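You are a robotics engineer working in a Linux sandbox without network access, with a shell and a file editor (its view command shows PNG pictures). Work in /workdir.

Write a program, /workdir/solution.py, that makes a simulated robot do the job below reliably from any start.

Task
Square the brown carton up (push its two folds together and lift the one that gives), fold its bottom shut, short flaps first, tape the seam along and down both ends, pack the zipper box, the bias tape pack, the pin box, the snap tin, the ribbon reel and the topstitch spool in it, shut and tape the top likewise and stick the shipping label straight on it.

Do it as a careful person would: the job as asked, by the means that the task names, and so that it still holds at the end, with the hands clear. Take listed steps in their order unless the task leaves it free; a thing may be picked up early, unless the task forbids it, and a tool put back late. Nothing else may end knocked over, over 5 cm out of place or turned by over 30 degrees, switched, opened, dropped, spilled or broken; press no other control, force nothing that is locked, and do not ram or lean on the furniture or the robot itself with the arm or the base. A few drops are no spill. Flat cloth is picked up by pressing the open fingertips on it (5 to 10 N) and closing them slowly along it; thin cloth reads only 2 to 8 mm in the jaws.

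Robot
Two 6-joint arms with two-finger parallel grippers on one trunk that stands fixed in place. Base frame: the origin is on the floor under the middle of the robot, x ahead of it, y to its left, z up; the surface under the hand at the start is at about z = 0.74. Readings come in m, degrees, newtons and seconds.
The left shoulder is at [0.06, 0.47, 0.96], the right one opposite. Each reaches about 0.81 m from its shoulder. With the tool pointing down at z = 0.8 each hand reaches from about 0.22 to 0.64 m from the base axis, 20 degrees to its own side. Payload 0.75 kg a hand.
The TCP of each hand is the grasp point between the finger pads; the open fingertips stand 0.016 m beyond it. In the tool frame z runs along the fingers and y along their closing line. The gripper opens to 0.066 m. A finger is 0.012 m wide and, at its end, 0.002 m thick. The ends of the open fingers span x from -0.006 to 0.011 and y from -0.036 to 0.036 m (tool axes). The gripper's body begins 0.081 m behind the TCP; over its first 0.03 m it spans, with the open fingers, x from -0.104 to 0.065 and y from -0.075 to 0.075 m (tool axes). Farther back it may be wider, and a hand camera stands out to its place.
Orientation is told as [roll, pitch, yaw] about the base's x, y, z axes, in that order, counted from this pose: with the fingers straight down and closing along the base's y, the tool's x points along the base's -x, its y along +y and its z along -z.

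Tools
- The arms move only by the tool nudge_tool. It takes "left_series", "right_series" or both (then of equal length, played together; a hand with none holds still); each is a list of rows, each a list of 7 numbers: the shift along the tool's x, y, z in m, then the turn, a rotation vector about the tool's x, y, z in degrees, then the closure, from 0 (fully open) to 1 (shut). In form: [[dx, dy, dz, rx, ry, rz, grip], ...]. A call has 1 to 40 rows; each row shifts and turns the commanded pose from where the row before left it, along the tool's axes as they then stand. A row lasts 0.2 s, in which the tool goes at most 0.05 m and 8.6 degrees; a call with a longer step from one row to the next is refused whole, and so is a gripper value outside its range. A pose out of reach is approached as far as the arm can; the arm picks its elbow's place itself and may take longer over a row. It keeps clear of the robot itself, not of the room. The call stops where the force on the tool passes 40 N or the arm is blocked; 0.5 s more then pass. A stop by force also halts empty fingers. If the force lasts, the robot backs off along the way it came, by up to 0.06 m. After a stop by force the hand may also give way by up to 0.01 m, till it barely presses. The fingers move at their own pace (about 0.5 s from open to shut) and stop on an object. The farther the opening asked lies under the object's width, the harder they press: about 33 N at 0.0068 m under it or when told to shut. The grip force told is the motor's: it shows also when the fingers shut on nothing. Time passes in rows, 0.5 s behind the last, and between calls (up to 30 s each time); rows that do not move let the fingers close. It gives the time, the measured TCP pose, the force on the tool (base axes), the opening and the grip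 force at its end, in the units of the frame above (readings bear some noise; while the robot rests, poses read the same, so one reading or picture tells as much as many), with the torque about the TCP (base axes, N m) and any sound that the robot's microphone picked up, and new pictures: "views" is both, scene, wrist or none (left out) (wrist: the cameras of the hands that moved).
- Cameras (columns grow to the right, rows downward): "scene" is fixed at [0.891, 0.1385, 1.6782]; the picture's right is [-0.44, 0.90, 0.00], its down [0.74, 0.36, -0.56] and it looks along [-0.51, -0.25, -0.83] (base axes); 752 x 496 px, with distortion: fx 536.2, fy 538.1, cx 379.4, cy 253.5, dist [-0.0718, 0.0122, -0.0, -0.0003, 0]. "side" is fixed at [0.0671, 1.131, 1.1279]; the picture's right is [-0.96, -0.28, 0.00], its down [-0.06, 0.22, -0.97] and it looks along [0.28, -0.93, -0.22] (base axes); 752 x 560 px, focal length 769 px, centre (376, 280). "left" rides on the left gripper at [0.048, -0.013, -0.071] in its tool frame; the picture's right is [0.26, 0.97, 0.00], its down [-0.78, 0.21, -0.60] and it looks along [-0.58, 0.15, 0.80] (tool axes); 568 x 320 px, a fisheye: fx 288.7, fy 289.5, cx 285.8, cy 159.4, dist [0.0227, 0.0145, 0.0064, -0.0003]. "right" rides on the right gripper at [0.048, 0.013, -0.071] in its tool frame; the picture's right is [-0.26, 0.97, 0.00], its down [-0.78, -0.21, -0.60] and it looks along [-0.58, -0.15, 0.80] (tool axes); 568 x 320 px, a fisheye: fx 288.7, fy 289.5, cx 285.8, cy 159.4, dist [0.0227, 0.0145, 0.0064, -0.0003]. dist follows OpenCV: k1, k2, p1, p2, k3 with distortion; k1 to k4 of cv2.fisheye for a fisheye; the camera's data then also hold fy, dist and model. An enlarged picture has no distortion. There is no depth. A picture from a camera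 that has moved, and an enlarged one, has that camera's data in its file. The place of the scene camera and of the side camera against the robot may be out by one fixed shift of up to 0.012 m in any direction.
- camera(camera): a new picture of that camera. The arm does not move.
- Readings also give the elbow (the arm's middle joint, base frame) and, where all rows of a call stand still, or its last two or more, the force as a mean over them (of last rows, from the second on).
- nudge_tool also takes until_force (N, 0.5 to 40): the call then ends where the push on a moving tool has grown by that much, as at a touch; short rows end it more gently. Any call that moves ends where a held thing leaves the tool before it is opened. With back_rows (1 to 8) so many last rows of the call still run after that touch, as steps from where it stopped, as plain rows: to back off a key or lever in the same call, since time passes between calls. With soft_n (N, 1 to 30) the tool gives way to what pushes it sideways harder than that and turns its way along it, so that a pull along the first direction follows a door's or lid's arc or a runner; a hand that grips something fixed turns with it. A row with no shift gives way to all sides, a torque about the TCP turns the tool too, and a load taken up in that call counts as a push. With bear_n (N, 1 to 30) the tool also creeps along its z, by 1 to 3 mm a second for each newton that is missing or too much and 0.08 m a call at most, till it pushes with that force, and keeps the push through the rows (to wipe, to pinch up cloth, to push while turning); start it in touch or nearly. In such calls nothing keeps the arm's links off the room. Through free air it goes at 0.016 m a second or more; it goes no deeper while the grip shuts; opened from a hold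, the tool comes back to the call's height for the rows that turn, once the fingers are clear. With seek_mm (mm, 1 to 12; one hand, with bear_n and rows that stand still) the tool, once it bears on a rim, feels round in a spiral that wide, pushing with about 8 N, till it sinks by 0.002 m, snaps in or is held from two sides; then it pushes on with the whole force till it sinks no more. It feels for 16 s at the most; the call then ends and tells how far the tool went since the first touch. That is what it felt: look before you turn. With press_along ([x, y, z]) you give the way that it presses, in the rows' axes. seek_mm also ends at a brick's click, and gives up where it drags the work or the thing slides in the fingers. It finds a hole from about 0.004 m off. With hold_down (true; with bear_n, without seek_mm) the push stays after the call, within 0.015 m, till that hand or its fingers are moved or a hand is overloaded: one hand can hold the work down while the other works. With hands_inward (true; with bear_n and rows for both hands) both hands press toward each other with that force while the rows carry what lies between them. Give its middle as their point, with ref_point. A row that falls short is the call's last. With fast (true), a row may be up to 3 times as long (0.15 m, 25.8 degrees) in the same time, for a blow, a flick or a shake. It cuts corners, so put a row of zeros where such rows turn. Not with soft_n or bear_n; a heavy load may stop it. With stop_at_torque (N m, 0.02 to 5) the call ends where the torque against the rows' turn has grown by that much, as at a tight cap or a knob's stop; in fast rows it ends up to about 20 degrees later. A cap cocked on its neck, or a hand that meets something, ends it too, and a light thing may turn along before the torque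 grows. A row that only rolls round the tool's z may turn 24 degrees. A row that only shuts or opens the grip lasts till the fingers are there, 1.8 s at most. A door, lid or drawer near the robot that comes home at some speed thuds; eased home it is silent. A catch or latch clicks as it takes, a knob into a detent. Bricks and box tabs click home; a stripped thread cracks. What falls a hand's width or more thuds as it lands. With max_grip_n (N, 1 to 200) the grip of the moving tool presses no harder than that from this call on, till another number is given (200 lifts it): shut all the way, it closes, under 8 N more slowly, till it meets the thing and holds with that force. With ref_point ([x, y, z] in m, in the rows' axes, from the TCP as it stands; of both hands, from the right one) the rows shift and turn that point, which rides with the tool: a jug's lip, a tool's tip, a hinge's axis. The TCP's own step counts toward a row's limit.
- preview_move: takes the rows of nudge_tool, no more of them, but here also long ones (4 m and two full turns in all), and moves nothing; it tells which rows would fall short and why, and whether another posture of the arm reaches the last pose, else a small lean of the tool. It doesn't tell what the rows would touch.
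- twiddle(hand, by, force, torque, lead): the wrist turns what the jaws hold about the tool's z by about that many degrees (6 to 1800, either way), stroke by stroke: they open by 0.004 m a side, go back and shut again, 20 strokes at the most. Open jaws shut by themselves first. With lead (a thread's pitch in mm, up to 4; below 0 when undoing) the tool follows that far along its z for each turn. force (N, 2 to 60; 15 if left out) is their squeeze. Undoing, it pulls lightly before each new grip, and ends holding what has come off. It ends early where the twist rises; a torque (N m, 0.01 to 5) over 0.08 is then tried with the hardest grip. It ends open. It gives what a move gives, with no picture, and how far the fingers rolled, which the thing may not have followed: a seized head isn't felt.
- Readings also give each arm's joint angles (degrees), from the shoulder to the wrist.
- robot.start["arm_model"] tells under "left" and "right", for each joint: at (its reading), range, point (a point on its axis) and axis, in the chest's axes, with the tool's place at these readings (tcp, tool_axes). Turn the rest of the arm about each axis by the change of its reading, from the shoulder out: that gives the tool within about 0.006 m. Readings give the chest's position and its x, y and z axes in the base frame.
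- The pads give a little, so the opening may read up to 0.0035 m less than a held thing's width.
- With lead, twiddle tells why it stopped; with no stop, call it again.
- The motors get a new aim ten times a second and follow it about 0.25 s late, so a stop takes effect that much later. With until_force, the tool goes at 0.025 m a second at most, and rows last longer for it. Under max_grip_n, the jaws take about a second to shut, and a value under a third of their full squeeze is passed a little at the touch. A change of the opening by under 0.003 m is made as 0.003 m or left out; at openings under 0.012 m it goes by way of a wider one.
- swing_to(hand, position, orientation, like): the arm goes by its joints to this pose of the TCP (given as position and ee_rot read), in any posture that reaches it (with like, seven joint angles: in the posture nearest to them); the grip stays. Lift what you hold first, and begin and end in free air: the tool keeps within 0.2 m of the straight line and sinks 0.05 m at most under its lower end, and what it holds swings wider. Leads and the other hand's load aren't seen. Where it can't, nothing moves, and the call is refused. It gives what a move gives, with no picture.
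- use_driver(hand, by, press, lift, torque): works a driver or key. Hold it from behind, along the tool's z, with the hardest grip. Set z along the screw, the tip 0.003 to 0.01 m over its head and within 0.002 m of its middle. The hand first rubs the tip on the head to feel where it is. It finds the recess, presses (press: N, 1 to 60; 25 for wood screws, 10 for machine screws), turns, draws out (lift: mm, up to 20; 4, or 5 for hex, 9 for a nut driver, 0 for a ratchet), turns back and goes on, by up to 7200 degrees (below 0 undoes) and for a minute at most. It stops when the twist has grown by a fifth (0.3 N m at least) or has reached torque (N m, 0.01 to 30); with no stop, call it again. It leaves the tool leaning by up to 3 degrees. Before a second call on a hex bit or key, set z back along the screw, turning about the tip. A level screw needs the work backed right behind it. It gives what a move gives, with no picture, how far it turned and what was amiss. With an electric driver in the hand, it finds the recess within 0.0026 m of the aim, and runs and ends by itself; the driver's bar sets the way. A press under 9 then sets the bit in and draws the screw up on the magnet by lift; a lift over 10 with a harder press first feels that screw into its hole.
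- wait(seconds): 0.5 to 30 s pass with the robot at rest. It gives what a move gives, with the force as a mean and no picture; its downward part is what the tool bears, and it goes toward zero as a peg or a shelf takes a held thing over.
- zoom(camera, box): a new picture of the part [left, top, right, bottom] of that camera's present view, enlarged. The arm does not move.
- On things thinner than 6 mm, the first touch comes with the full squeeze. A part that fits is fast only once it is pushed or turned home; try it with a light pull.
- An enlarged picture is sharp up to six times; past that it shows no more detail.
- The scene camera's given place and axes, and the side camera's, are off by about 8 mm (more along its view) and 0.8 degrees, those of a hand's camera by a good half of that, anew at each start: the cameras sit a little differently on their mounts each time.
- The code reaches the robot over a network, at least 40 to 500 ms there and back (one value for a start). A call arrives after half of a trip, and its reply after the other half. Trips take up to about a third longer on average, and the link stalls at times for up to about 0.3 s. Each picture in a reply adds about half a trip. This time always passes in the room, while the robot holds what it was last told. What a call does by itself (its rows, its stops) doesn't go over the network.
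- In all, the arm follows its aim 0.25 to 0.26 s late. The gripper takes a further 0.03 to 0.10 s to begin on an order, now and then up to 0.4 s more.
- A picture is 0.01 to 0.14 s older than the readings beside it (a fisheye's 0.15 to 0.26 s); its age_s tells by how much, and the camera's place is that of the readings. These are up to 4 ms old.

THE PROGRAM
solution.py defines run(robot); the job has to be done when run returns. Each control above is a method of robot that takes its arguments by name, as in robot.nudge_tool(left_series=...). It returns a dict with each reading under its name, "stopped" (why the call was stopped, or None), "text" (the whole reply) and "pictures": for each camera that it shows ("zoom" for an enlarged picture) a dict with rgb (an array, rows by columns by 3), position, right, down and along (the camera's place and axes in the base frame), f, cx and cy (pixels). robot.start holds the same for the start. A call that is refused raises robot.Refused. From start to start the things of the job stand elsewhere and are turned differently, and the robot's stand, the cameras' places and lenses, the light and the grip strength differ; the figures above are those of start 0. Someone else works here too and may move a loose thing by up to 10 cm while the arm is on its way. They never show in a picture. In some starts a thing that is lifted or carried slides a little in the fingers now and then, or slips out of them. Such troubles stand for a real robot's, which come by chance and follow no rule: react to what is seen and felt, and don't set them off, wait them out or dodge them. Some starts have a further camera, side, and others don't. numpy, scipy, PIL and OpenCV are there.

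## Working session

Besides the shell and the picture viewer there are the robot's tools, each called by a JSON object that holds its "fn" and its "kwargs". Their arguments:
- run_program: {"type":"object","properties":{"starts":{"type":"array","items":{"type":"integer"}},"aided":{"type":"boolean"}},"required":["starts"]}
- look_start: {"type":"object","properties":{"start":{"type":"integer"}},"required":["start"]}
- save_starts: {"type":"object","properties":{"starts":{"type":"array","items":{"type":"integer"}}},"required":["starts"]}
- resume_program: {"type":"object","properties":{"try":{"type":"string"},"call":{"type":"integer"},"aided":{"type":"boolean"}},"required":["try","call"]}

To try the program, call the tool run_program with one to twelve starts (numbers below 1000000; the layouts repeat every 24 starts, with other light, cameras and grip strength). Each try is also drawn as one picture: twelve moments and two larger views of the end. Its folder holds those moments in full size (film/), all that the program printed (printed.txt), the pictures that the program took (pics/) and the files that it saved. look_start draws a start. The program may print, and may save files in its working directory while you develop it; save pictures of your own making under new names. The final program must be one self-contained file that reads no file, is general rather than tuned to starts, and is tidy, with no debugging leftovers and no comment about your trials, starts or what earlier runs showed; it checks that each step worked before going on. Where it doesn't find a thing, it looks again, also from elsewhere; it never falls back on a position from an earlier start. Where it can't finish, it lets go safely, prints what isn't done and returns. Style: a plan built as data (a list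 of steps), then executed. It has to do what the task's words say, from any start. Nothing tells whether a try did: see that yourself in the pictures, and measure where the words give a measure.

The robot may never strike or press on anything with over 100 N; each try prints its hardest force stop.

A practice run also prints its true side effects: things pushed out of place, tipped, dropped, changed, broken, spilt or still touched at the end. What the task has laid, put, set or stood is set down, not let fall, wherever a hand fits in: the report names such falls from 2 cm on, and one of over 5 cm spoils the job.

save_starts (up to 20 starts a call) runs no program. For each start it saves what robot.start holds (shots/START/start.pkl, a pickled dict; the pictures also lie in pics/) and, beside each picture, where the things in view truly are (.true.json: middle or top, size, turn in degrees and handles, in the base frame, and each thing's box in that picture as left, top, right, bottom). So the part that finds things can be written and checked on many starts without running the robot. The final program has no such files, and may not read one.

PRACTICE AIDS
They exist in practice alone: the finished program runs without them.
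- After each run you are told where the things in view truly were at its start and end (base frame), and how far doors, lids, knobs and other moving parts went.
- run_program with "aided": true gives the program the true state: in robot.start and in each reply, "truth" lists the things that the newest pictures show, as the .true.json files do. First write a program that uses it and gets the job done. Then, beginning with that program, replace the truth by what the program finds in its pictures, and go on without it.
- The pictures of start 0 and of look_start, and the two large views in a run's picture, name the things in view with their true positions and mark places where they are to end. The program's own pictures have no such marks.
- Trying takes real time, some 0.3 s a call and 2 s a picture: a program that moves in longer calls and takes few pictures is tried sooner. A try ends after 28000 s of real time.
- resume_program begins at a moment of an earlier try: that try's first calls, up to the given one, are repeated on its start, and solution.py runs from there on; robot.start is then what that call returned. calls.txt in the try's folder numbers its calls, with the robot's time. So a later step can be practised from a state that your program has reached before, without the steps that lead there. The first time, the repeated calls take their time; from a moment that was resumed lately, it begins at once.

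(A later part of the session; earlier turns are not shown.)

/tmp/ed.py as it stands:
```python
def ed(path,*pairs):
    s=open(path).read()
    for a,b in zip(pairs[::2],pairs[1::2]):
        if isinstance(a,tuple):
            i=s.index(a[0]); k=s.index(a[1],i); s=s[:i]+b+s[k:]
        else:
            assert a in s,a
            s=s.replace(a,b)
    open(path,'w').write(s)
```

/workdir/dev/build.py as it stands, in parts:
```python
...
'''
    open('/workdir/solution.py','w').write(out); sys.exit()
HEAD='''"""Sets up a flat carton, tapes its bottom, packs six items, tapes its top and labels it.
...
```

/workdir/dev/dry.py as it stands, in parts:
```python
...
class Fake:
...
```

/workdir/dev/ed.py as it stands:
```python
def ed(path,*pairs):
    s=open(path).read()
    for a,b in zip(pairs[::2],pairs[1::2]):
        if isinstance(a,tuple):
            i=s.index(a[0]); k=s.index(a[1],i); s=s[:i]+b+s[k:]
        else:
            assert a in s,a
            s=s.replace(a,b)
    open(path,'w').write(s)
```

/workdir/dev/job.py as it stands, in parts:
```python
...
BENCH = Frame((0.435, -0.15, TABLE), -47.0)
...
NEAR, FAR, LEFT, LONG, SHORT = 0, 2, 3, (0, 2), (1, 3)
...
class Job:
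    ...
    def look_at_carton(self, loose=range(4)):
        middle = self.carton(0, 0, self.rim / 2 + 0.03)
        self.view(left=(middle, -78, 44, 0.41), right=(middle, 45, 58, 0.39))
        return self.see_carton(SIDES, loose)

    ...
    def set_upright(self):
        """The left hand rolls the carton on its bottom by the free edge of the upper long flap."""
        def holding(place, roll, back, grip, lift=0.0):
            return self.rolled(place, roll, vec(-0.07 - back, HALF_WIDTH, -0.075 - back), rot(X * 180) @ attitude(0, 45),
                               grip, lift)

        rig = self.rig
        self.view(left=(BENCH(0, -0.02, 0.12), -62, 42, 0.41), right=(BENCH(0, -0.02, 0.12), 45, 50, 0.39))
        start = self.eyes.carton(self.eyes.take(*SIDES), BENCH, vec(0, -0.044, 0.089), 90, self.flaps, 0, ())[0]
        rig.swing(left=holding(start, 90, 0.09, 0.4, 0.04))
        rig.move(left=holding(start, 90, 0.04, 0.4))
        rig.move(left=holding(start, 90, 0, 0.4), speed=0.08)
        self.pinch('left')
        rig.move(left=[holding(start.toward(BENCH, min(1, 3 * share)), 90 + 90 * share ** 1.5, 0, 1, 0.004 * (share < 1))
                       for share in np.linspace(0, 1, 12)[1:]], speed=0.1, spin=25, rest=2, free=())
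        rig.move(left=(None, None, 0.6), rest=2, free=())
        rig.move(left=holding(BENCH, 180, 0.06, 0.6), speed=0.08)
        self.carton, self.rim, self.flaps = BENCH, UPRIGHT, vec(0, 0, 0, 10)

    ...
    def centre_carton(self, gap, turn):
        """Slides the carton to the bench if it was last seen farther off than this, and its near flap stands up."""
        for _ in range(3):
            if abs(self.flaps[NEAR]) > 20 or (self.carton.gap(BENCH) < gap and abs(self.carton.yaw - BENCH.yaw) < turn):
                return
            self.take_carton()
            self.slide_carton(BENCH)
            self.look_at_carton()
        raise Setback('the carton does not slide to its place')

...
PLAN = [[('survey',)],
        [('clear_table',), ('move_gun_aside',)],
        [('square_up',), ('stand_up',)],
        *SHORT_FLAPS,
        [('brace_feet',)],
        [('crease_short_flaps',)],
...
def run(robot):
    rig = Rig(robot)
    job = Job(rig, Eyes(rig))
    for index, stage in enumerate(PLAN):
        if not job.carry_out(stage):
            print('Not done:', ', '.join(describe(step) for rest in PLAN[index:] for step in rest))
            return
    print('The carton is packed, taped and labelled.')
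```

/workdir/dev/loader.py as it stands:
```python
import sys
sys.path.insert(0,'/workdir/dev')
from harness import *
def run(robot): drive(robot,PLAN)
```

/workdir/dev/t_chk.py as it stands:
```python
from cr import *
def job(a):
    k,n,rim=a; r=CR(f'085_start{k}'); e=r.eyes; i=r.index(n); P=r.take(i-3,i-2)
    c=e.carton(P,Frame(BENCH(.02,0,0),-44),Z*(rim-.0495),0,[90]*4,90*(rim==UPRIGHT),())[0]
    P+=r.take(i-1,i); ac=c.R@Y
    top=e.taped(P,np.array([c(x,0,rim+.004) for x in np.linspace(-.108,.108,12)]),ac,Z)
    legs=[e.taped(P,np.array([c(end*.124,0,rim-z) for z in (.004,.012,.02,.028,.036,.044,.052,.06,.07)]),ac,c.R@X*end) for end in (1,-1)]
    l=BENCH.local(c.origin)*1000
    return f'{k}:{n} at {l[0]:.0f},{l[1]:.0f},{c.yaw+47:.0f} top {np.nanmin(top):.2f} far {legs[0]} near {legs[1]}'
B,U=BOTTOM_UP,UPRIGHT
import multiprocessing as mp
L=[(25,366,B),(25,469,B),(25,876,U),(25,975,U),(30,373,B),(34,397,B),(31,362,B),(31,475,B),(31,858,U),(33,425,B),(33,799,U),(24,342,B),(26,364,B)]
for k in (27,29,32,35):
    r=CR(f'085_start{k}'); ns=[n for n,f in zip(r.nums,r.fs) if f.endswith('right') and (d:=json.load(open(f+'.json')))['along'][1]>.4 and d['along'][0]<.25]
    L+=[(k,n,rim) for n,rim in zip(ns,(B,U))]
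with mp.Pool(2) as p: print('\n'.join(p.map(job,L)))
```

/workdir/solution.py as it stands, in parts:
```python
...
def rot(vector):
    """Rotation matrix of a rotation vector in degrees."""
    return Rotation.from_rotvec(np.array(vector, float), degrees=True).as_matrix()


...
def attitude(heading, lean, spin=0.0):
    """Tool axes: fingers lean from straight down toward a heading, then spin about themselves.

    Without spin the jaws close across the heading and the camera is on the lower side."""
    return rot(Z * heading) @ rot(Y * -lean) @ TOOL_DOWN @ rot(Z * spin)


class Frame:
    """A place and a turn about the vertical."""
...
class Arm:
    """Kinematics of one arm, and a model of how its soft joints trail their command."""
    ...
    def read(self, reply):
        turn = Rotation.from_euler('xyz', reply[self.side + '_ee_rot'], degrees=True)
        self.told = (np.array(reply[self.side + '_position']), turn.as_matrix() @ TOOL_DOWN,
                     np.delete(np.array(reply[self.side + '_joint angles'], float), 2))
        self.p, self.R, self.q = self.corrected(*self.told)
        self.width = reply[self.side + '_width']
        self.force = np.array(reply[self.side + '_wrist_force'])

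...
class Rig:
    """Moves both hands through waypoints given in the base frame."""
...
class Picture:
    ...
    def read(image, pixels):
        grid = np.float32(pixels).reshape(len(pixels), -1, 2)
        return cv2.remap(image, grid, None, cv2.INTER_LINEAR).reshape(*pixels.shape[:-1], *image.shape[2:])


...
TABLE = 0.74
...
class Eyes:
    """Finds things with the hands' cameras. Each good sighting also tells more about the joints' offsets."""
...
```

```bash
cd /workdir/dev; export OMP_NUM_THREADS=1 OPENBLAS_NUM_THREADS=1; python3 - <<'E'
from ed import ed
ed('job.py',
"""rot(X * 180) @ attitude(0, 45),
                               grip, lift)""","""rot(X * 180) @ attitude(0, lean),
                               grip, lift)""",
"""90, self.flaps, 0, ())[0]
""","""90, self.flaps, 0, ())[0]
        lean = np.interp(start.yaw - BENCH.yaw, (-20, -8, 8, 30), (57, 45, 45, 20))
""",
"abs(self.flaps[NEAR]) > 20 or","abs(self.flaps[NEAR]) > 15 or")
E
cat > t_su.py <<'E'
from dry import *
from job import *
oc=Arm.solve
def solve(a,*x):
    r=oc(a,*x)
    if a.short>.004: print('short',a.side,round(a.short*1000),end=';')
    return r
Arm.solve=solve
for pl in (BENCH,Frame((.415,-.125,TABLE),-18),Frame((.425,-.14,TABLE),-32),Frame((.435,-.15,TABLE),-65)):
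    f=Fake(13); rig=Rig(f); e=Eyes(rig); e.peek=lambda *a:None; j=Job(rig,e); j.pinch=lambda *a:None; e.carton=lambda *a:(pl,); j.see_carton=lambda *a:[]
    try: j.set_upright(); j.look_at_carton(); print(pl.yaw,'ok')
    except Setback as s: print(pl.yaw,s)
E
timeout 40 python3 t_su.py 2>&1 | cut -c1-400; cd ..; cp dev/loader.py solution.py; timeout 60 python3 dev/dry.py 13 2>&1 | tail -2; python3 dev/build.py; cp solution.py /tmp/clean_087.py
python3 - <<'E'
s=open('/workdir/solution.py').read()
a="    for index, stage in enumerate(PLAN):\n"
assert a in s
s=s.replace(a,a+"        if 'truth' in robot.start and stage[0][0] == 'pack':\n            return print('Practice stop before packing.')\n")
open('/workdir/solution.py','w').write(s)
E
tail -12 solution.py
```

```text
-47.0 ok
short left 8;short left 10;short left 14;short left 18;short left 20;short left 26;short left 26;short left 18;short left 12;short left 6;-18 ok
-32 ok
-65 ok
== end call 657
dry ok, t=1415
2050 lines; longest 132


def run(robot):
    rig = Rig(robot)
    job = Job(rig, Eyes(rig))
    for index, stage in enumerate(PLAN):
        if 'truth' in robot.start and stage[0][0] == 'pack':
            return print('Practice stop before packing.')
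        if not job.carry_out(stage):
            print('Not done:', ', '.join(describe(step) for rest in PLAN[index:] for step in rest))
            return
    print('The carton is packed, taped and labelled.')
```

{"fn": "run_program", "kwargs": {"starts": [37,38,40,41,28,32], "aided": true}}

```text
start 37: the program ran to its end; ended at 697 s after 321 calls; force stops 0; side effects: none; picture: runs/087_start37/film.png
truly, at the start (base frame, m): brown carton middle [0.427, -0.105, 0.742], turned -90.0 degrees; zipper box middle [0.32, 0.267, 0.754], turned -178.0 degrees; brown carton inside top [0.382, -0.105, 0.828], turned -90.0 degrees; bias tape pack middle [0.525, 0.079, 0.751], turned -141.0 degrees; pin box middle [0.312, 0.096, 0.752], turned -130.0 degrees; snap tin middle [0.418, 0.177, 0.755], turned -104.0 degrees; ribbon reel middle [0.597, 0.264, 0.754], turned 5.0 degrees; topstitch spool middle [0.498, 0.281, 0.768], turned 180.0 degrees; shipping label middle [0.622, 0.16, 0.815], turned -90.0 degrees; brown carton left bottom flap middle [0.337, -0.07, 0.749], turned to 0.0 degrees (shut 90.0, open 0.0); brown carton front bottom flap middle [0.333, -0.105, 0.742], turned to 0.0 degrees (shut 90.0, open 0.0); brown carton left wall middle [0.427, -0.07, 0.749], turned to 2.0 degrees (shut 90.0, open 0.0); brown carton back bottom flap middle [0.333, -0.275, 0.752], turned to 0.0 degrees (shut 90.0, open 0.0); brown carton left top flap middle [0.517, -0.07, 0.749], turned to 0.0 degrees (shut 90.0, open 0.0); brown carton front top flap middle [0.521, -0.105, 0.742], turned to 0.0 degrees (shut 90.0, open 0.0); brown carton back wall middle [0.427, -0.275, 0.752], turned to 178.0 degrees (shut 90.0, open 0.0)
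truly, at the end (base frame, m): brown carton middle [0.493, -0.09, 0.792], turned -49.0 degrees; zipper box middle [0.32, 0.267, 0.754], turned -178.0 degrees; brown carton inside top [0.428, -0.147, 0.748], turned -49.0 degrees; bias tape pack middle [0.358, 0.575, 0.751], turned -179.0 degrees; pin box middle [0.357, 0.439, 0.752], turned 0.0 degrees; snap tin middle [0.418, 0.177, 0.755], turned -104.0 degrees; ribbon reel middle [0.597, 0.264, 0.754], turned 5.0 degrees; topstitch spool middle [0.498, 0.281, 0.768], turned 180.0 degrees; shipping label middle [0.622, 0.16, 0.815], turned -90.0 degrees; brown carton back top flap middle [0.344, -0.23, 0.872], turned to -47.0 degrees (shut 90.0, open 0.0); brown carton right top flap middle [0.511, -0.24, 0.882], turned to 1.1 degrees (shut 90.0, open 0.0); brown carton left top flap middle [0.354, -0.063, 0.882], turned to 9.4 degrees (shut 90.0, open 0.0); brown carton back wall middle [0.367, -0.209, 0.792], turned to 92.2 degrees (shut 90.0, open 0.0); brown carton front top flap middle [0.516, -0.069, 0.873], turned to -45.2 degrees (shut 90.0, open 0.0); brown carton right wall middle [0.511, -0.241, 0.792], turned to 87.8 degrees (shut 90.0, open 0.0); brown carton left wall middle [0.35, -0.058, 0.792], turned to 87.8 degrees (shut 90.0, open 0.0)
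truly, parts that move: brown carton left bottom flap turns from 90 (shut) to 0 (open) degrees: 0 at the start, -19.4 to 160.3 on the way, 90 at the end; brown carton front bottom flap turns from 90 (shut) to 0 (open) degrees: 0 at the start, -2.9 to 90.3 on the way, 90.1 at the end; brown carton left wall turns from 90 (shut) to 0 (open) degrees: 2 at the start, 2 to 91.3 on the way, 87.8 at the end; brown carton back bottom flap turns from 90 (shut) to 0 (open) degrees: 0 at the start, -1.5 to 90.4 on the way, 90.2 at the end; brown carton left top flap turns from 90 (shut) to 0 (open) degrees: 0 at the start, 0 to 28.1 on the way, 9.4 at the end; brown carton front top flap turns from 90 (shut) to 0 (open) degrees: 0 at the start, -90.4 to 0.6 on the way, -45.2 at the end; brown carton back wall turns from 90 (shut) to 0 (open) degrees: 178 at the start, 45 to 178 on the way, 92.2 at the end; brown carton right bottom flap turns from 90 (shut) to 0 (open) degrees: -0 at the start, -0.9 to 163.4 on the way, 91.8 at the end
Practice stop before packing.

start 38: the program ran to its end; ended at 776 s after 370 calls; force stops 0; side effects: none; picture: runs/087_start38/film.png
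truly, at the start (base frame, m): brown carton middle [0.496, -0.016, 0.742], turned -97.0 degrees; zipper box middle [0.341, 0.301, 0.754], turned -108.0 degrees; brown carton inside top [0.452, -0.01, 0.828], turned -97.0 degrees; bias tape pack middle [0.544, 0.174, 0.751], turned -122.0 degrees; pin box middle [0.319, 0.152, 0.752], turned 88.0 degrees; snap tin middle [0.461, 0.311, 0.755], turned 131.0 degrees; ribbon reel middle [0.681, 0.133, 0.754], turned -126.0 degrees; topstitch spool middle [0.577, 0.293, 0.768], turned -29.0 degrees; shipping label middle [0.688, 0.279, 0.815], turned -114.0 degrees; brown carton front bottom flap middle [0.403, -0.004, 0.742], turned to 0.0 degrees (shut 90.0, open 0.0); brown carton left bottom flap middle [0.412, 0.03, 0.749], turned to 0.0 degrees (shut 90.0, open 0.0); brown carton back bottom flap middle [0.382, -0.173, 0.752], turned to 0.0 degrees (shut 90.0, open 0.0); brown carton right bottom flap middle [0.382, -0.208, 0.745], turned to -0.0 degrees (shut 90.0, open 0.0); brown carton left wall middle [0.501, 0.019, 0.749], turned to 2.0 degrees (shut 90.0, open 0.0); brown carton back wall middle [0.475, -0.184, 0.752], turned to 178.0 degrees (shut 90.0, open 0.0); brown carton right wall middle [0.471, -0.219, 0.745], turned to 2.0 degrees (shut 90.0, open 0.0)
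truly, at the end (base frame, m): brown carton middle [0.484, -0.083, 0.792], turned -48.0 degrees; zipper box middle [0.341, 0.301, 0.754], turned -108.0 degrees; brown carton inside top [0.42, -0.142, 0.748], turned -48.0 degrees; bias tape pack middle [0.362, 0.617, 0.751], turned -180.0 degrees; pin box middle [0.361, 0.479, 0.752], turned 179.0 degrees; snap tin middle [0.461, 0.311, 0.755], turned 131.0 degrees; ribbon reel middle [0.42, 0.24, 0.754], turned -150.0 degrees; topstitch spool middle [0.577, 0.293, 0.768], turned -29.0 degrees; shipping label middle [0.688, 0.279, 0.815], turned -114.0 degrees; brown carton back top flap middle [0.336, -0.226, 0.873], turned to -46.4 degrees (shut 90.0, open 0.0); brown carton right top flap middle [0.503, -0.234, 0.882], turned to 0.5 degrees (shut 90.0, open 0.0); brown carton left top flap middle [0.346, -0.06, 0.881], turned to 12.5 degrees (shut 90.0, open 0.0); brown carton back wall middle [0.359, -0.205, 0.792], turned to 92.2 degrees (shut 90.0, open 0.0); brown carton front top flap middle [0.507, -0.062, 0.873], turned to -46.3 degrees (shut 90.0, open 0.0); brown carton right wall middle [0.503, -0.234, 0.792], turned to 87.8 degrees (shut 90.0, open 0.0); brown carton left wall middle [0.34, -0.054, 0.792], turned to 87.8 degrees (shut 90.0, open 0.0)
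truly, parts that move: brown carton front bottom flap turns from 90 (shut) to 0 (open) degrees: 0 at the start, -2.7 to 90.3 on the way, 90.1 at the end; brown carton left bottom flap turns from 90 (shut) to 0 (open) degrees: 0 at the start, -18.4 to 162.7 on the way, 89.9 at the end; brown carton back bottom flap turns from 90 (shut) to 0 (open) degrees: 0 at the start, -1.5 to 90.3 on the way, 90.2 at the end; brown carton right bottom flap turns from 90 (shut) to 0 (open) degrees: -0 at the start, -2.2 to 163.7 on the way, 89.9 at the end; brown carton left wall turns from 90 (shut) to 0 (open) degrees: 2 at the start, 2 to 92.5 on the way, 87.8 at the end; brown carton back wall turns from 90 (shut) to 0 (open) degrees: 178 at the start, 45 to 178 on the way, 92.2 at the end; brown carton right wall turns from 90 (shut) to 0 (open) degrees: 2 at the start, 2 to 135 on the way, 87.8 at the end; brown carton right top flap turns from 90 (shut) to 0 (open) degrees: -0 at the start, -0 to 0.5 on the way, 0.5 at the end
Practice stop before packing.

start 40: the program ran to its end; ended at 841 s after 376 calls; force stops 0; side effects: none; picture: runs/087_start40/film.png
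truly, at the start (base frame, m): brown carton middle [0.427, -0.105, 0.742], turned -90.0 degrees; zipper box middle [0.305, 0.235, 0.754], turned 124.0 degrees; brown carton inside top [0.382, -0.105, 0.828], turned -90.0 degrees; bias tape pack middle [0.389, 0.175, 0.751], turned -91.0 degrees; pin box middle [0.49, 0.212, 0.752], turned -66.0 degrees; snap tin middle [0.406, 0.286, 0.755], turned 78.0 degrees; ribbon reel middle [0.502, 0.046, 0.754], turned 25.0 degrees; topstitch spool middle [0.629, 0.062, 0.768], turned 169.0 degrees; shipping label middle [0.622, 0.16, 0.815], turned -90.0 degrees; brown carton left bottom flap middle [0.337, -0.07, 0.749], turned to 0.0 degrees (shut 90.0, open 0.0); brown carton front bottom flap middle [0.333, -0.105, 0.742], turned to 0.0 degrees (shut 90.0, open 0.0); brown carton left wall middle [0.427, -0.07, 0.749], turned to 2.0 degrees (shut 90.0, open 0.0); brown carton back bottom flap middle [0.333, -0.275, 0.752], turned to 0.0 degrees (shut 90.0, open 0.0); brown carton back wall middle [0.427, -0.275, 0.752], turned to 178.0 degrees (shut 90.0, open 0.0); brown carton left top flap middle [0.517, -0.07, 0.749], turned to 0.0 degrees (shut 90.0, open 0.0); brown carton front top flap middle [0.521, -0.105, 0.742], turned to 0.0 degrees (shut 90.0, open 0.0)
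truly, at the end (base frame, m): brown carton middle [0.482, -0.083, 0.792], turned -49.0 degrees; zipper box middle [0.305, 0.235, 0.754], turned 124.0 degrees; brown carton inside top [0.416, -0.14, 0.748], turned -49.0 degrees; bias tape pack middle [0.351, 0.439, 0.751], turned 0.0 degrees; pin box middle [0.49, 0.212, 0.752], turned -66.0 degrees; snap tin middle [0.406, 0.286, 0.755], turned 78.0 degrees; ribbon reel middle [0.353, 0.582, 0.754], turned 69.0 degrees; topstitch spool middle [0.345, 0.723, 0.768], turned -98.0 degrees; shipping label middle [0.621, 0.161, 0.815], turned -91.0 degrees; brown carton back top flap middle [0.331, -0.223, 0.873], turned to -46.8 degrees (shut 90.0, open 0.0); brown carton right top flap middle [0.498, -0.234, 0.882], turned to 0.1 degrees (shut 90.0, open 0.0); brown carton left top flap middle [0.345, -0.058, 0.881], turned to 13.8 degrees (shut 90.0, open 0.0); brown carton back wall middle [0.355, -0.202, 0.792], turned to 92.3 degrees (shut 90.0, open 0.0); brown carton front top flap middle [0.506, -0.062, 0.872], turned to -48.7 degrees (shut 90.0, open 0.0); brown carton right wall middle [0.498, -0.235, 0.792], turned to 87.7 degrees (shut 90.0, open 0.0); brown carton left wall middle [0.338, -0.051, 0.792], turned to 87.7 degrees (shut 90.0, open 0.0)
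truly, parts that move: brown carton left bottom flap turns from 90 (shut) to 0 (open) degrees: 0 at the start, -17.2 to 163.2 on the way, 90.4 at the end; brown carton front bottom flap turns from 90 (shut) to 0 (open) degrees: 0 at the start, -1.7 to 90.4 on the way, 90.1 at the end; brown carton left wall turns from 90 (shut) to 0 (open) degrees: 2 at the start, 2 to 135 on the way, 87.7 at the end; brown carton back bottom flap turns from 90 (shut) to 0 (open) degrees: 0 at the start, -1.5 to 90.4 on the way, 90.3 at the end; brown carton back wall turns from 90 (shut) to 0 (open) degrees: 178 at the start, 45 to 178 on the way, 92.3 at the end; brown carton left top flap turns from 90 (shut) to 0 (open) degrees: 0 at the start, 0 to 34 on the way, 13.8 at the end; brown carton front top flap turns from 90 (shut) to 0 (open) degrees: 0 at the start, -96.1 to 0.8 on the way, -48.7 at the end; brown carton back top flap turns from 90 (shut) to 0 (open) degrees: 0 at the start, -93.1 to 3.6 on the way, -46.8 at the end
Practice stop before packing.

start 41: the program ran to its end; ended at 892 s after 378 calls; force stops 0; side effects: none; picture: runs/087_start41/film.png
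truly, at the start (base frame, m): brown carton middle [0.477, -0.055, 0.742], turned -90.0 degrees; zipper box middle [0.338, 0.316, 0.754], turned 2.0 degrees; brown carton inside top [0.432, -0.055, 0.828], turned -90.0 degrees; bias tape pack middle [0.545, 0.11, 0.751], turned 1.0 degrees; pin box middle [0.57, 0.186, 0.752], turned -152.0 degrees; snap tin middle [0.427, 0.331, 0.755], turned 87.0 degrees; ribbon reel middle [0.498, 0.321, 0.754], turned -82.0 degrees; topstitch spool middle [0.575, 0.272, 0.768], turned 38.0 degrees; shipping label middle [0.672, 0.21, 0.815], turned -90.0 degrees; brown carton front bottom flap middle [0.383, -0.055, 0.742], turned to 0.0 degrees (shut 90.0, open 0.0); brown carton left bottom flap middle [0.387, -0.02, 0.749], turned to 0.0 degrees (shut 90.0, open 0.0); brown carton back bottom flap middle [0.383, -0.225, 0.752], turned to 0.0 degrees (shut 90.0, open 0.0); brown carton left wall middle [0.477, -0.02, 0.749], turned to 2.0 degrees (shut 90.0, open 0.0); brown carton back wall middle [0.477, -0.225, 0.752], turned to 178.0 degrees (shut 90.0, open 0.0); brown carton front top flap middle [0.571, -0.055, 0.742], turned to 0.0 degrees (shut 90.0, open 0.0); brown carton left top flap middle [0.567, -0.02, 0.749], turned to 0.0 degrees (shut 90.0, open 0.0)
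truly, at the end (base frame, m): brown carton middle [0.487, -0.085, 0.792], turned -49.0 degrees; zipper box middle [0.338, 0.316, 0.754], turned 2.0 degrees; brown carton inside top [0.422, -0.142, 0.748], turned -49.0 degrees; bias tape pack middle [0.351, 0.493, 0.751], turned 0.0 degrees; pin box middle [0.57, 0.187, 0.752], turned -153.0 degrees; snap tin middle [0.427, 0.331, 0.755], turned 87.0 degrees; ribbon reel middle [0.498, 0.321, 0.754], turned -82.0 degrees; topstitch spool middle [0.575, 0.272, 0.768], turned 38.0 degrees; shipping label middle [0.672, 0.21, 0.815], turned -90.0 degrees; brown carton back top flap middle [0.338, -0.225, 0.873], turned to -46.7 degrees (shut 90.0, open 0.0); brown carton right top flap middle [0.505, -0.236, 0.882], turned to 0.0 degrees (shut 90.0, open 0.0); brown carton left top flap middle [0.351, -0.06, 0.881], turned to 13.3 degrees (shut 90.0, open 0.0); brown carton back wall middle [0.361, -0.204, 0.792], turned to 92.3 degrees (shut 90.0, open 0.0); brown carton front top flap middle [0.511, -0.064, 0.873], turned to -46.4 degrees (shut 90.0, open 0.0); brown carton right wall middle [0.505, -0.236, 0.792], turned to 87.7 degrees (shut 90.0, open 0.0); brown carton left wall middle [0.344, -0.053, 0.792], turned to 87.7 degrees (shut 90.0, open 0.0)
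truly, parts that move: brown carton front bottom flap turns from 90 (shut) to 0 (open) degrees: 0 at the start, -12.4 to 90.4 on the way, 90.2 at the end; brown carton left bottom flap turns from 90 (shut) to 0 (open) degrees: 0 at the start, -17.6 to 160.8 on the way, 89.9 at the end; brown carton back bottom flap turns from 90 (shut) to 0 (open) degrees: 0 at the start, -5.1 to 90.3 on the way, 90.2 at the end; brown carton left wall turns from 90 (shut) to 0 (open) degrees: 2 at the start, 2 to 135 on the way, 87.7 at the end; brown carton back wall turns from 90 (shut) to 0 (open) degrees: 178 at the start, 45 to 178 on the way, 92.3 at the end; brown carton front top flap turns from 90 (shut) to 0 (open) degrees: 0 at the start, -92.4 to 1.8 on the way, -46.4 at the end; brown carton left top flap turns from 90 (shut) to 0 (open) degrees: 0 at the start, 0 to 33.7 on the way, 13.3 at the end; brown carton back top flap turns from 90 (shut) to 0 (open) degrees: 0 at the start, -93.3 to 2.1 on the way, -46.7 at the end
Setback in "fold short flaps": a short flap did not fold
Setback in "fold short flaps": a short flap did not fold
Setback in "brace feet": the jaws missed a flap
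Practice stop before packing.

start 28: the program ran to its end; ended at 815 s after 329 calls; force stops 0; side effects: none; picture: runs/087_start28/film.png
truly, at the start (base frame, m): brown carton middle [0.481, -0.186, 0.742], turned -95.0 degrees; zipper box middle [0.312, 0.185, 0.754], turned 107.0 degrees; brown carton inside top [0.437, -0.183, 0.828], turned -95.0 degrees; bias tape pack middle [0.397, 0.015, 0.751], turned -95.0 degrees; pin box middle [0.443, 0.125, 0.752], turned 87.0 degrees; snap tin middle [0.299, 0.09, 0.755], turned -178.0 degrees; ribbon reel middle [0.548, -0.013, 0.754], turned -90.0 degrees; topstitch spool middle [0.513, 0.201, 0.768], turned -103.0 degrees; shipping label middle [0.622, 0.06, 0.815], turned -90.0 degrees; brown carton left bottom flap middle [0.394, -0.144, 0.749], turned to 0.0 degrees (shut 90.0, open 0.0); brown carton front bottom flap middle [0.388, -0.179, 0.742], turned to 0.0 degrees (shut 90.0, open 0.0); brown carton left wall middle [0.484, -0.151, 0.749], turned to 2.0 degrees (shut 90.0, open 0.0); brown carton back bottom flap middle [0.374, -0.348, 0.752], turned to 0.0 degrees (shut 90.0, open 0.0); brown carton back wall middle [0.468, -0.356, 0.752], turned to 178.0 degrees (shut 90.0, open 0.0); brown carton right bottom flap middle [0.375, -0.383, 0.745], turned to -0.0 degrees (shut 90.0, open 0.0); brown carton right wall middle [0.465, -0.391, 0.745], turned to 2.0 degrees (shut 90.0, open 0.0)
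truly, at the end (base frame, m): brown carton middle [0.491, -0.081, 0.792], turned -48.0 degrees; zipper box middle [0.361, 0.621, 0.754], turned -180.0 degrees; brown carton inside top [0.426, -0.139, 0.748], turned -48.0 degrees; bias tape pack middle [0.359, 0.481, 0.751], turned 0.0 degrees; pin box middle [0.448, 0.399, 0.752], turned -180.0 degrees; snap tin middle [0.358, 0.339, 0.755], turned -109.0 degrees; ribbon reel middle [0.455, 0.725, 0.754], turned -63.0 degrees; topstitch spool middle [0.513, 0.201, 0.768], turned -103.0 degrees; shipping label middle [0.622, 0.06, 0.815], turned -90.0 degrees; brown carton back top flap middle [0.343, -0.223, 0.872], turned to -47.0 degrees (shut 90.0, open 0.0); brown carton right top flap middle [0.51, -0.231, 0.882], turned to 0.8 degrees (shut 90.0, open 0.0); brown carton left top flap middle [0.354, -0.059, 0.881], turned to 14.6 degrees (shut 90.0, open 0.0); brown carton back wall middle [0.366, -0.202, 0.792], turned to 92.3 degrees (shut 90.0, open 0.0); brown carton front top flap middle [0.515, -0.059, 0.871], turned to -49.4 degrees (shut 90.0, open 0.0); brown carton right wall middle [0.51, -0.232, 0.792], turned to 87.7 degrees (shut 90.0, open 0.0); brown carton left wall middle [0.347, -0.051, 0.792], turned to 87.7 degrees (shut 90.0, open 0.0)
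truly, parts that move: brown carton left bottom flap turns from 90 (shut) to 0 (open) degrees: 0 at the start, -16.3 to 160.3 on the way, 89.9 at the end; brown carton front bottom flap turns from 90 (shut) to 0 (open) degrees: 0 at the start, -3.5 to 90.3 on the way, 90.1 at the end; brown carton left wall turns from 90 (shut) to 0 (open) degrees: 2 at the start, 2 to 92.4 on the way, 87.7 at the end; brown carton back bottom flap turns from 90 (shut) to 0 (open) degrees: 0 at the start, -1.5 to 90.3 on the way, 90.2 at the end; brown carton back wall turns from 90 (shut) to 0 (open) degrees: 178 at the start, 45 to 178 on the way, 92.3 at the end; brown carton right bottom flap turns from 90 (shut) to 0 (open) degrees: -0 at the start, -0.7 to 163.3 on the way, 89.9 at the end; brown carton right wall turns from 90 (shut) to 0 (open) degrees: 2 at the start, 2 to 135 on the way, 87.7 at the end; brown carton left top flap turns from 90 (shut) to 0 (open) degrees: 0 at the start, 0 to 33.9 on the way, 14.6 at the end
Practice stop before packing.

start 32: the program ran to its end; ended at 989 s after 404 calls; force stops 0; side effects: none; picture: runs/087_start32/film.png
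truly, at the start (base frame, m): brown carton middle [0.427, -0.205, 0.742], turned -90.0 degrees; zipper box middle [0.488, 0.031, 0.754], turned 11.0 degrees; brown carton inside top [0.382, -0.205, 0.828], turned -90.0 degrees; bias tape pack middle [0.518, 0.16, 0.751], turned 178.0 degrees; pin box middle [0.312, 0.01, 0.752], turned -86.0 degrees; snap tin middle [0.427, 0.189, 0.755], turned -156.0 degrees; ribbon reel middle [0.627, -0.094, 0.754], turned 116.0 degrees; topstitch spool middle [0.481, -0.05, 0.768], turned 163.0 degrees; shipping label middle [0.622, 0.06, 0.815], turned -90.0 degrees; brown carton left bottom flap middle [0.337, -0.17, 0.749], turned to 0.0 degrees (shut 90.0, open 0.0); brown carton front bottom flap middle [0.333, -0.205, 0.742], turned to 0.0 degrees (shut 90.0, open 0.0); brown carton left wall middle [0.427, -0.17, 0.749], turned to 2.0 degrees (shut 90.0, open 0.0); brown carton left top flap middle [0.517, -0.17, 0.749], turned to 0.0 degrees (shut 90.0, open 0.0); brown carton front top flap middle [0.521, -0.205, 0.742], turned to 0.0 degrees (shut 90.0, open 0.0); brown carton back bottom flap middle [0.333, -0.375, 0.752], turned to 0.0 degrees (shut 90.0, open 0.0); brown carton back wall middle [0.427, -0.375, 0.752], turned to 178.0 degrees (shut 90.0, open 0.0)
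truly, at the end (base frame, m): brown carton middle [0.497, -0.103, 0.792], turned -48.0 degrees; zipper box middle [0.401, 0.454, 0.754], turned -1.0 degrees; brown carton inside top [0.433, -0.161, 0.748], turned -48.0 degrees; bias tape pack middle [0.518, 0.16, 0.751], turned 178.0 degrees; pin box middle [0.364, 0.327, 0.752], turned -1.0 degrees; snap tin middle [0.427, 0.189, 0.755], turned -156.0 degrees; ribbon reel middle [0.462, 0.696, 0.754], turned -157.0 degrees; topstitch spool middle [0.377, 0.607, 0.768], turned -121.0 degrees; shipping label middle [0.622, 0.06, 0.815], turned -90.0 degrees; brown carton back top flap middle [0.341, -0.237, 0.872], turned to -47.5 degrees (shut 90.0, open 0.0); brown carton left top flap middle [0.356, -0.078, 0.881], turned to 16.3 degrees (shut 90.0, open 0.0); brown carton right top flap middle [0.512, -0.248, 0.882], turned to 1.2 degrees (shut 90.0, open 0.0); brown carton back wall middle [0.365, -0.215, 0.792], turned to 87.9 degrees (shut 90.0, open 0.0); brown carton front top flap middle [0.516, -0.085, 0.877], turned to -37.4 degrees (shut 90.0, open 0.0); brown carton right wall middle [0.513, -0.249, 0.792], turned to 92.1 degrees (shut 90.0, open 0.0); brown carton left wall middle [0.349, -0.069, 0.792], turned to 92.1 degrees (shut 90.0, open 0.0)
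truly, parts that move: brown carton left bottom flap turns from 90 (shut) to 0 (open) degrees: 0 at the start, -19.9 to 162.1 on the way, 89.9 at the end; brown carton front bottom flap turns from 90 (shut) to 0 (open) degrees: 0 at the start, -2 to 90.5 on the way, 90.2 at the end; brown carton left wall turns from 90 (shut) to 0 (open) degrees: 2 at the start, 2 to 92.1 on the way, 92.1 at the end; brown carton left top flap turns from 90 (shut) to 0 (open) degrees: 0 at the start, -0.4 to 36.1 on the way, 16.3 at the end; brown carton front top flap turns from 90 (shut) to 0 (open) degrees: 0 at the start, -74.2 to 1.9 on the way, -37.4 at the end; brown carton back bottom flap turns from 90 (shut) to 0 (open) degrees: 0 at the start, -1.5 to 90.4 on the way, 90.2 at the end; brown carton back wall turns from 90 (shut) to 0 (open) degrees: 178 at the start, 45 to 178 on the way, 87.9 at the end; brown carton right bottom flap turns from 90 (shut) to 0 (open) degrees: -0 at the start, -0.5 to 163.9 on the way, 91.5 at the end
Setback in "clear table": the pin box slipped from the fingers
Practice stop before packing.
```

```bash
cd /workdir; export OMP_NUM_THREADS=1 OPENBLAS_NUM_THREADS=1; python3 dev/build.py; cmp solution.py /tmp/clean_087.py && echo "clean build = tested code without the practice stop"; python3 dev/lint.py | grep -v " top$"; grep -n -i "truth\|practice\|open(\|peek\|debug" solution.py; rm -rf /tmp/dev_bak_087; cp -r dev /tmp/dev_bak_087; ls -ld --time-style=full-iso runs/087_* | awk '{print $7,$9}' | cut -c1-8,19-; awk 'length>130{print NR": "$0}' solution.py
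```

```text
2050 lines; longest 132
clean build = tested code without the practice stop
unused globals ['run']
self attrs never set set()
never loaded {'__call__', '__init__', 'run'}
[]
long [(588, 132), (1269, 131)]
21:40:06 runs/087_start28
21:44:44 runs/087_start32
21:37:22 runs/087_start37
21:39:46 runs/087_start38
21:41:36 runs/087_start40
21:42:17 runs/087_start41
588:         steps *= (np.linspace(0, 0.6 * reach, starts) / (np.linalg.norm(steps @ J.T, axis=1) / np.sqrt(len(J) + 1) + 1e-9))[:, None]
1269:         way_in = [(0, y, 0.225 + height), (0, y + slide, z + 0.06), (x, y + slide, z + 0.04), (x, y + slide, z + 0.004), (x, y, z)]
```

```bash
cd /workdir/dev; export OMP_NUM_THREADS=1 OPENBLAS_NUM_THREADS=1; python3 - <<'E'
from ed import ed
ed('sight.py',"        steps *= (np.linspace(0, 0.6 * reach, starts) / (np.linalg.norm(steps @ J.T, axis=1) / np.sqrt(len(J) + 1) + 1e-9))[:, None]",
"        lengths = np.linalg.norm(steps @ J.T, axis=1) / np.sqrt(len(J) + 1) + 1e-9\n        steps *= (np.linspace(0, 0.6 * reach, starts) / lengths)[:, None]")
ed('job.py',"(x, y + slide, z + 0.04), (x, y + slide, z + 0.004), (x, y, z)]","(x, y + slide, z + 0.04),\n                  (x, y + slide, z + 0.004), (x, y, z)]")
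E
timeout 60 python3 t_chk.py | head -2 | cut -c1-120; cd ..; cp dev/loader.py solution.py; timeout 90 python3 dev/dry.py 13 2>&1 | tail -1; python3 dev/build.py; python3 dev/lint.py | grep -v " top$"
```

```text
25:366 at 26,-3,6 top -0.01 far [ 0.38  0.39  0.36  0.38  0.36  0.36  0.36  0.04 -0.  ] near [ 0.09  0.01  0.02  0.05  0
25:469 at 53,-5,10 top 0.93 far [0.15 0.17 0.16 0.18 0.16 0.13 0.06 0.01 0.  ] near [0.9  0.52 0.62 0.47 0.45 0.42 0.38 
dry ok, t=1415
2052 lines; longest 130
unused globals ['run']
self attrs never set set()
never loaded {'__init__', '__call__', 'run'}
[]
long []
```

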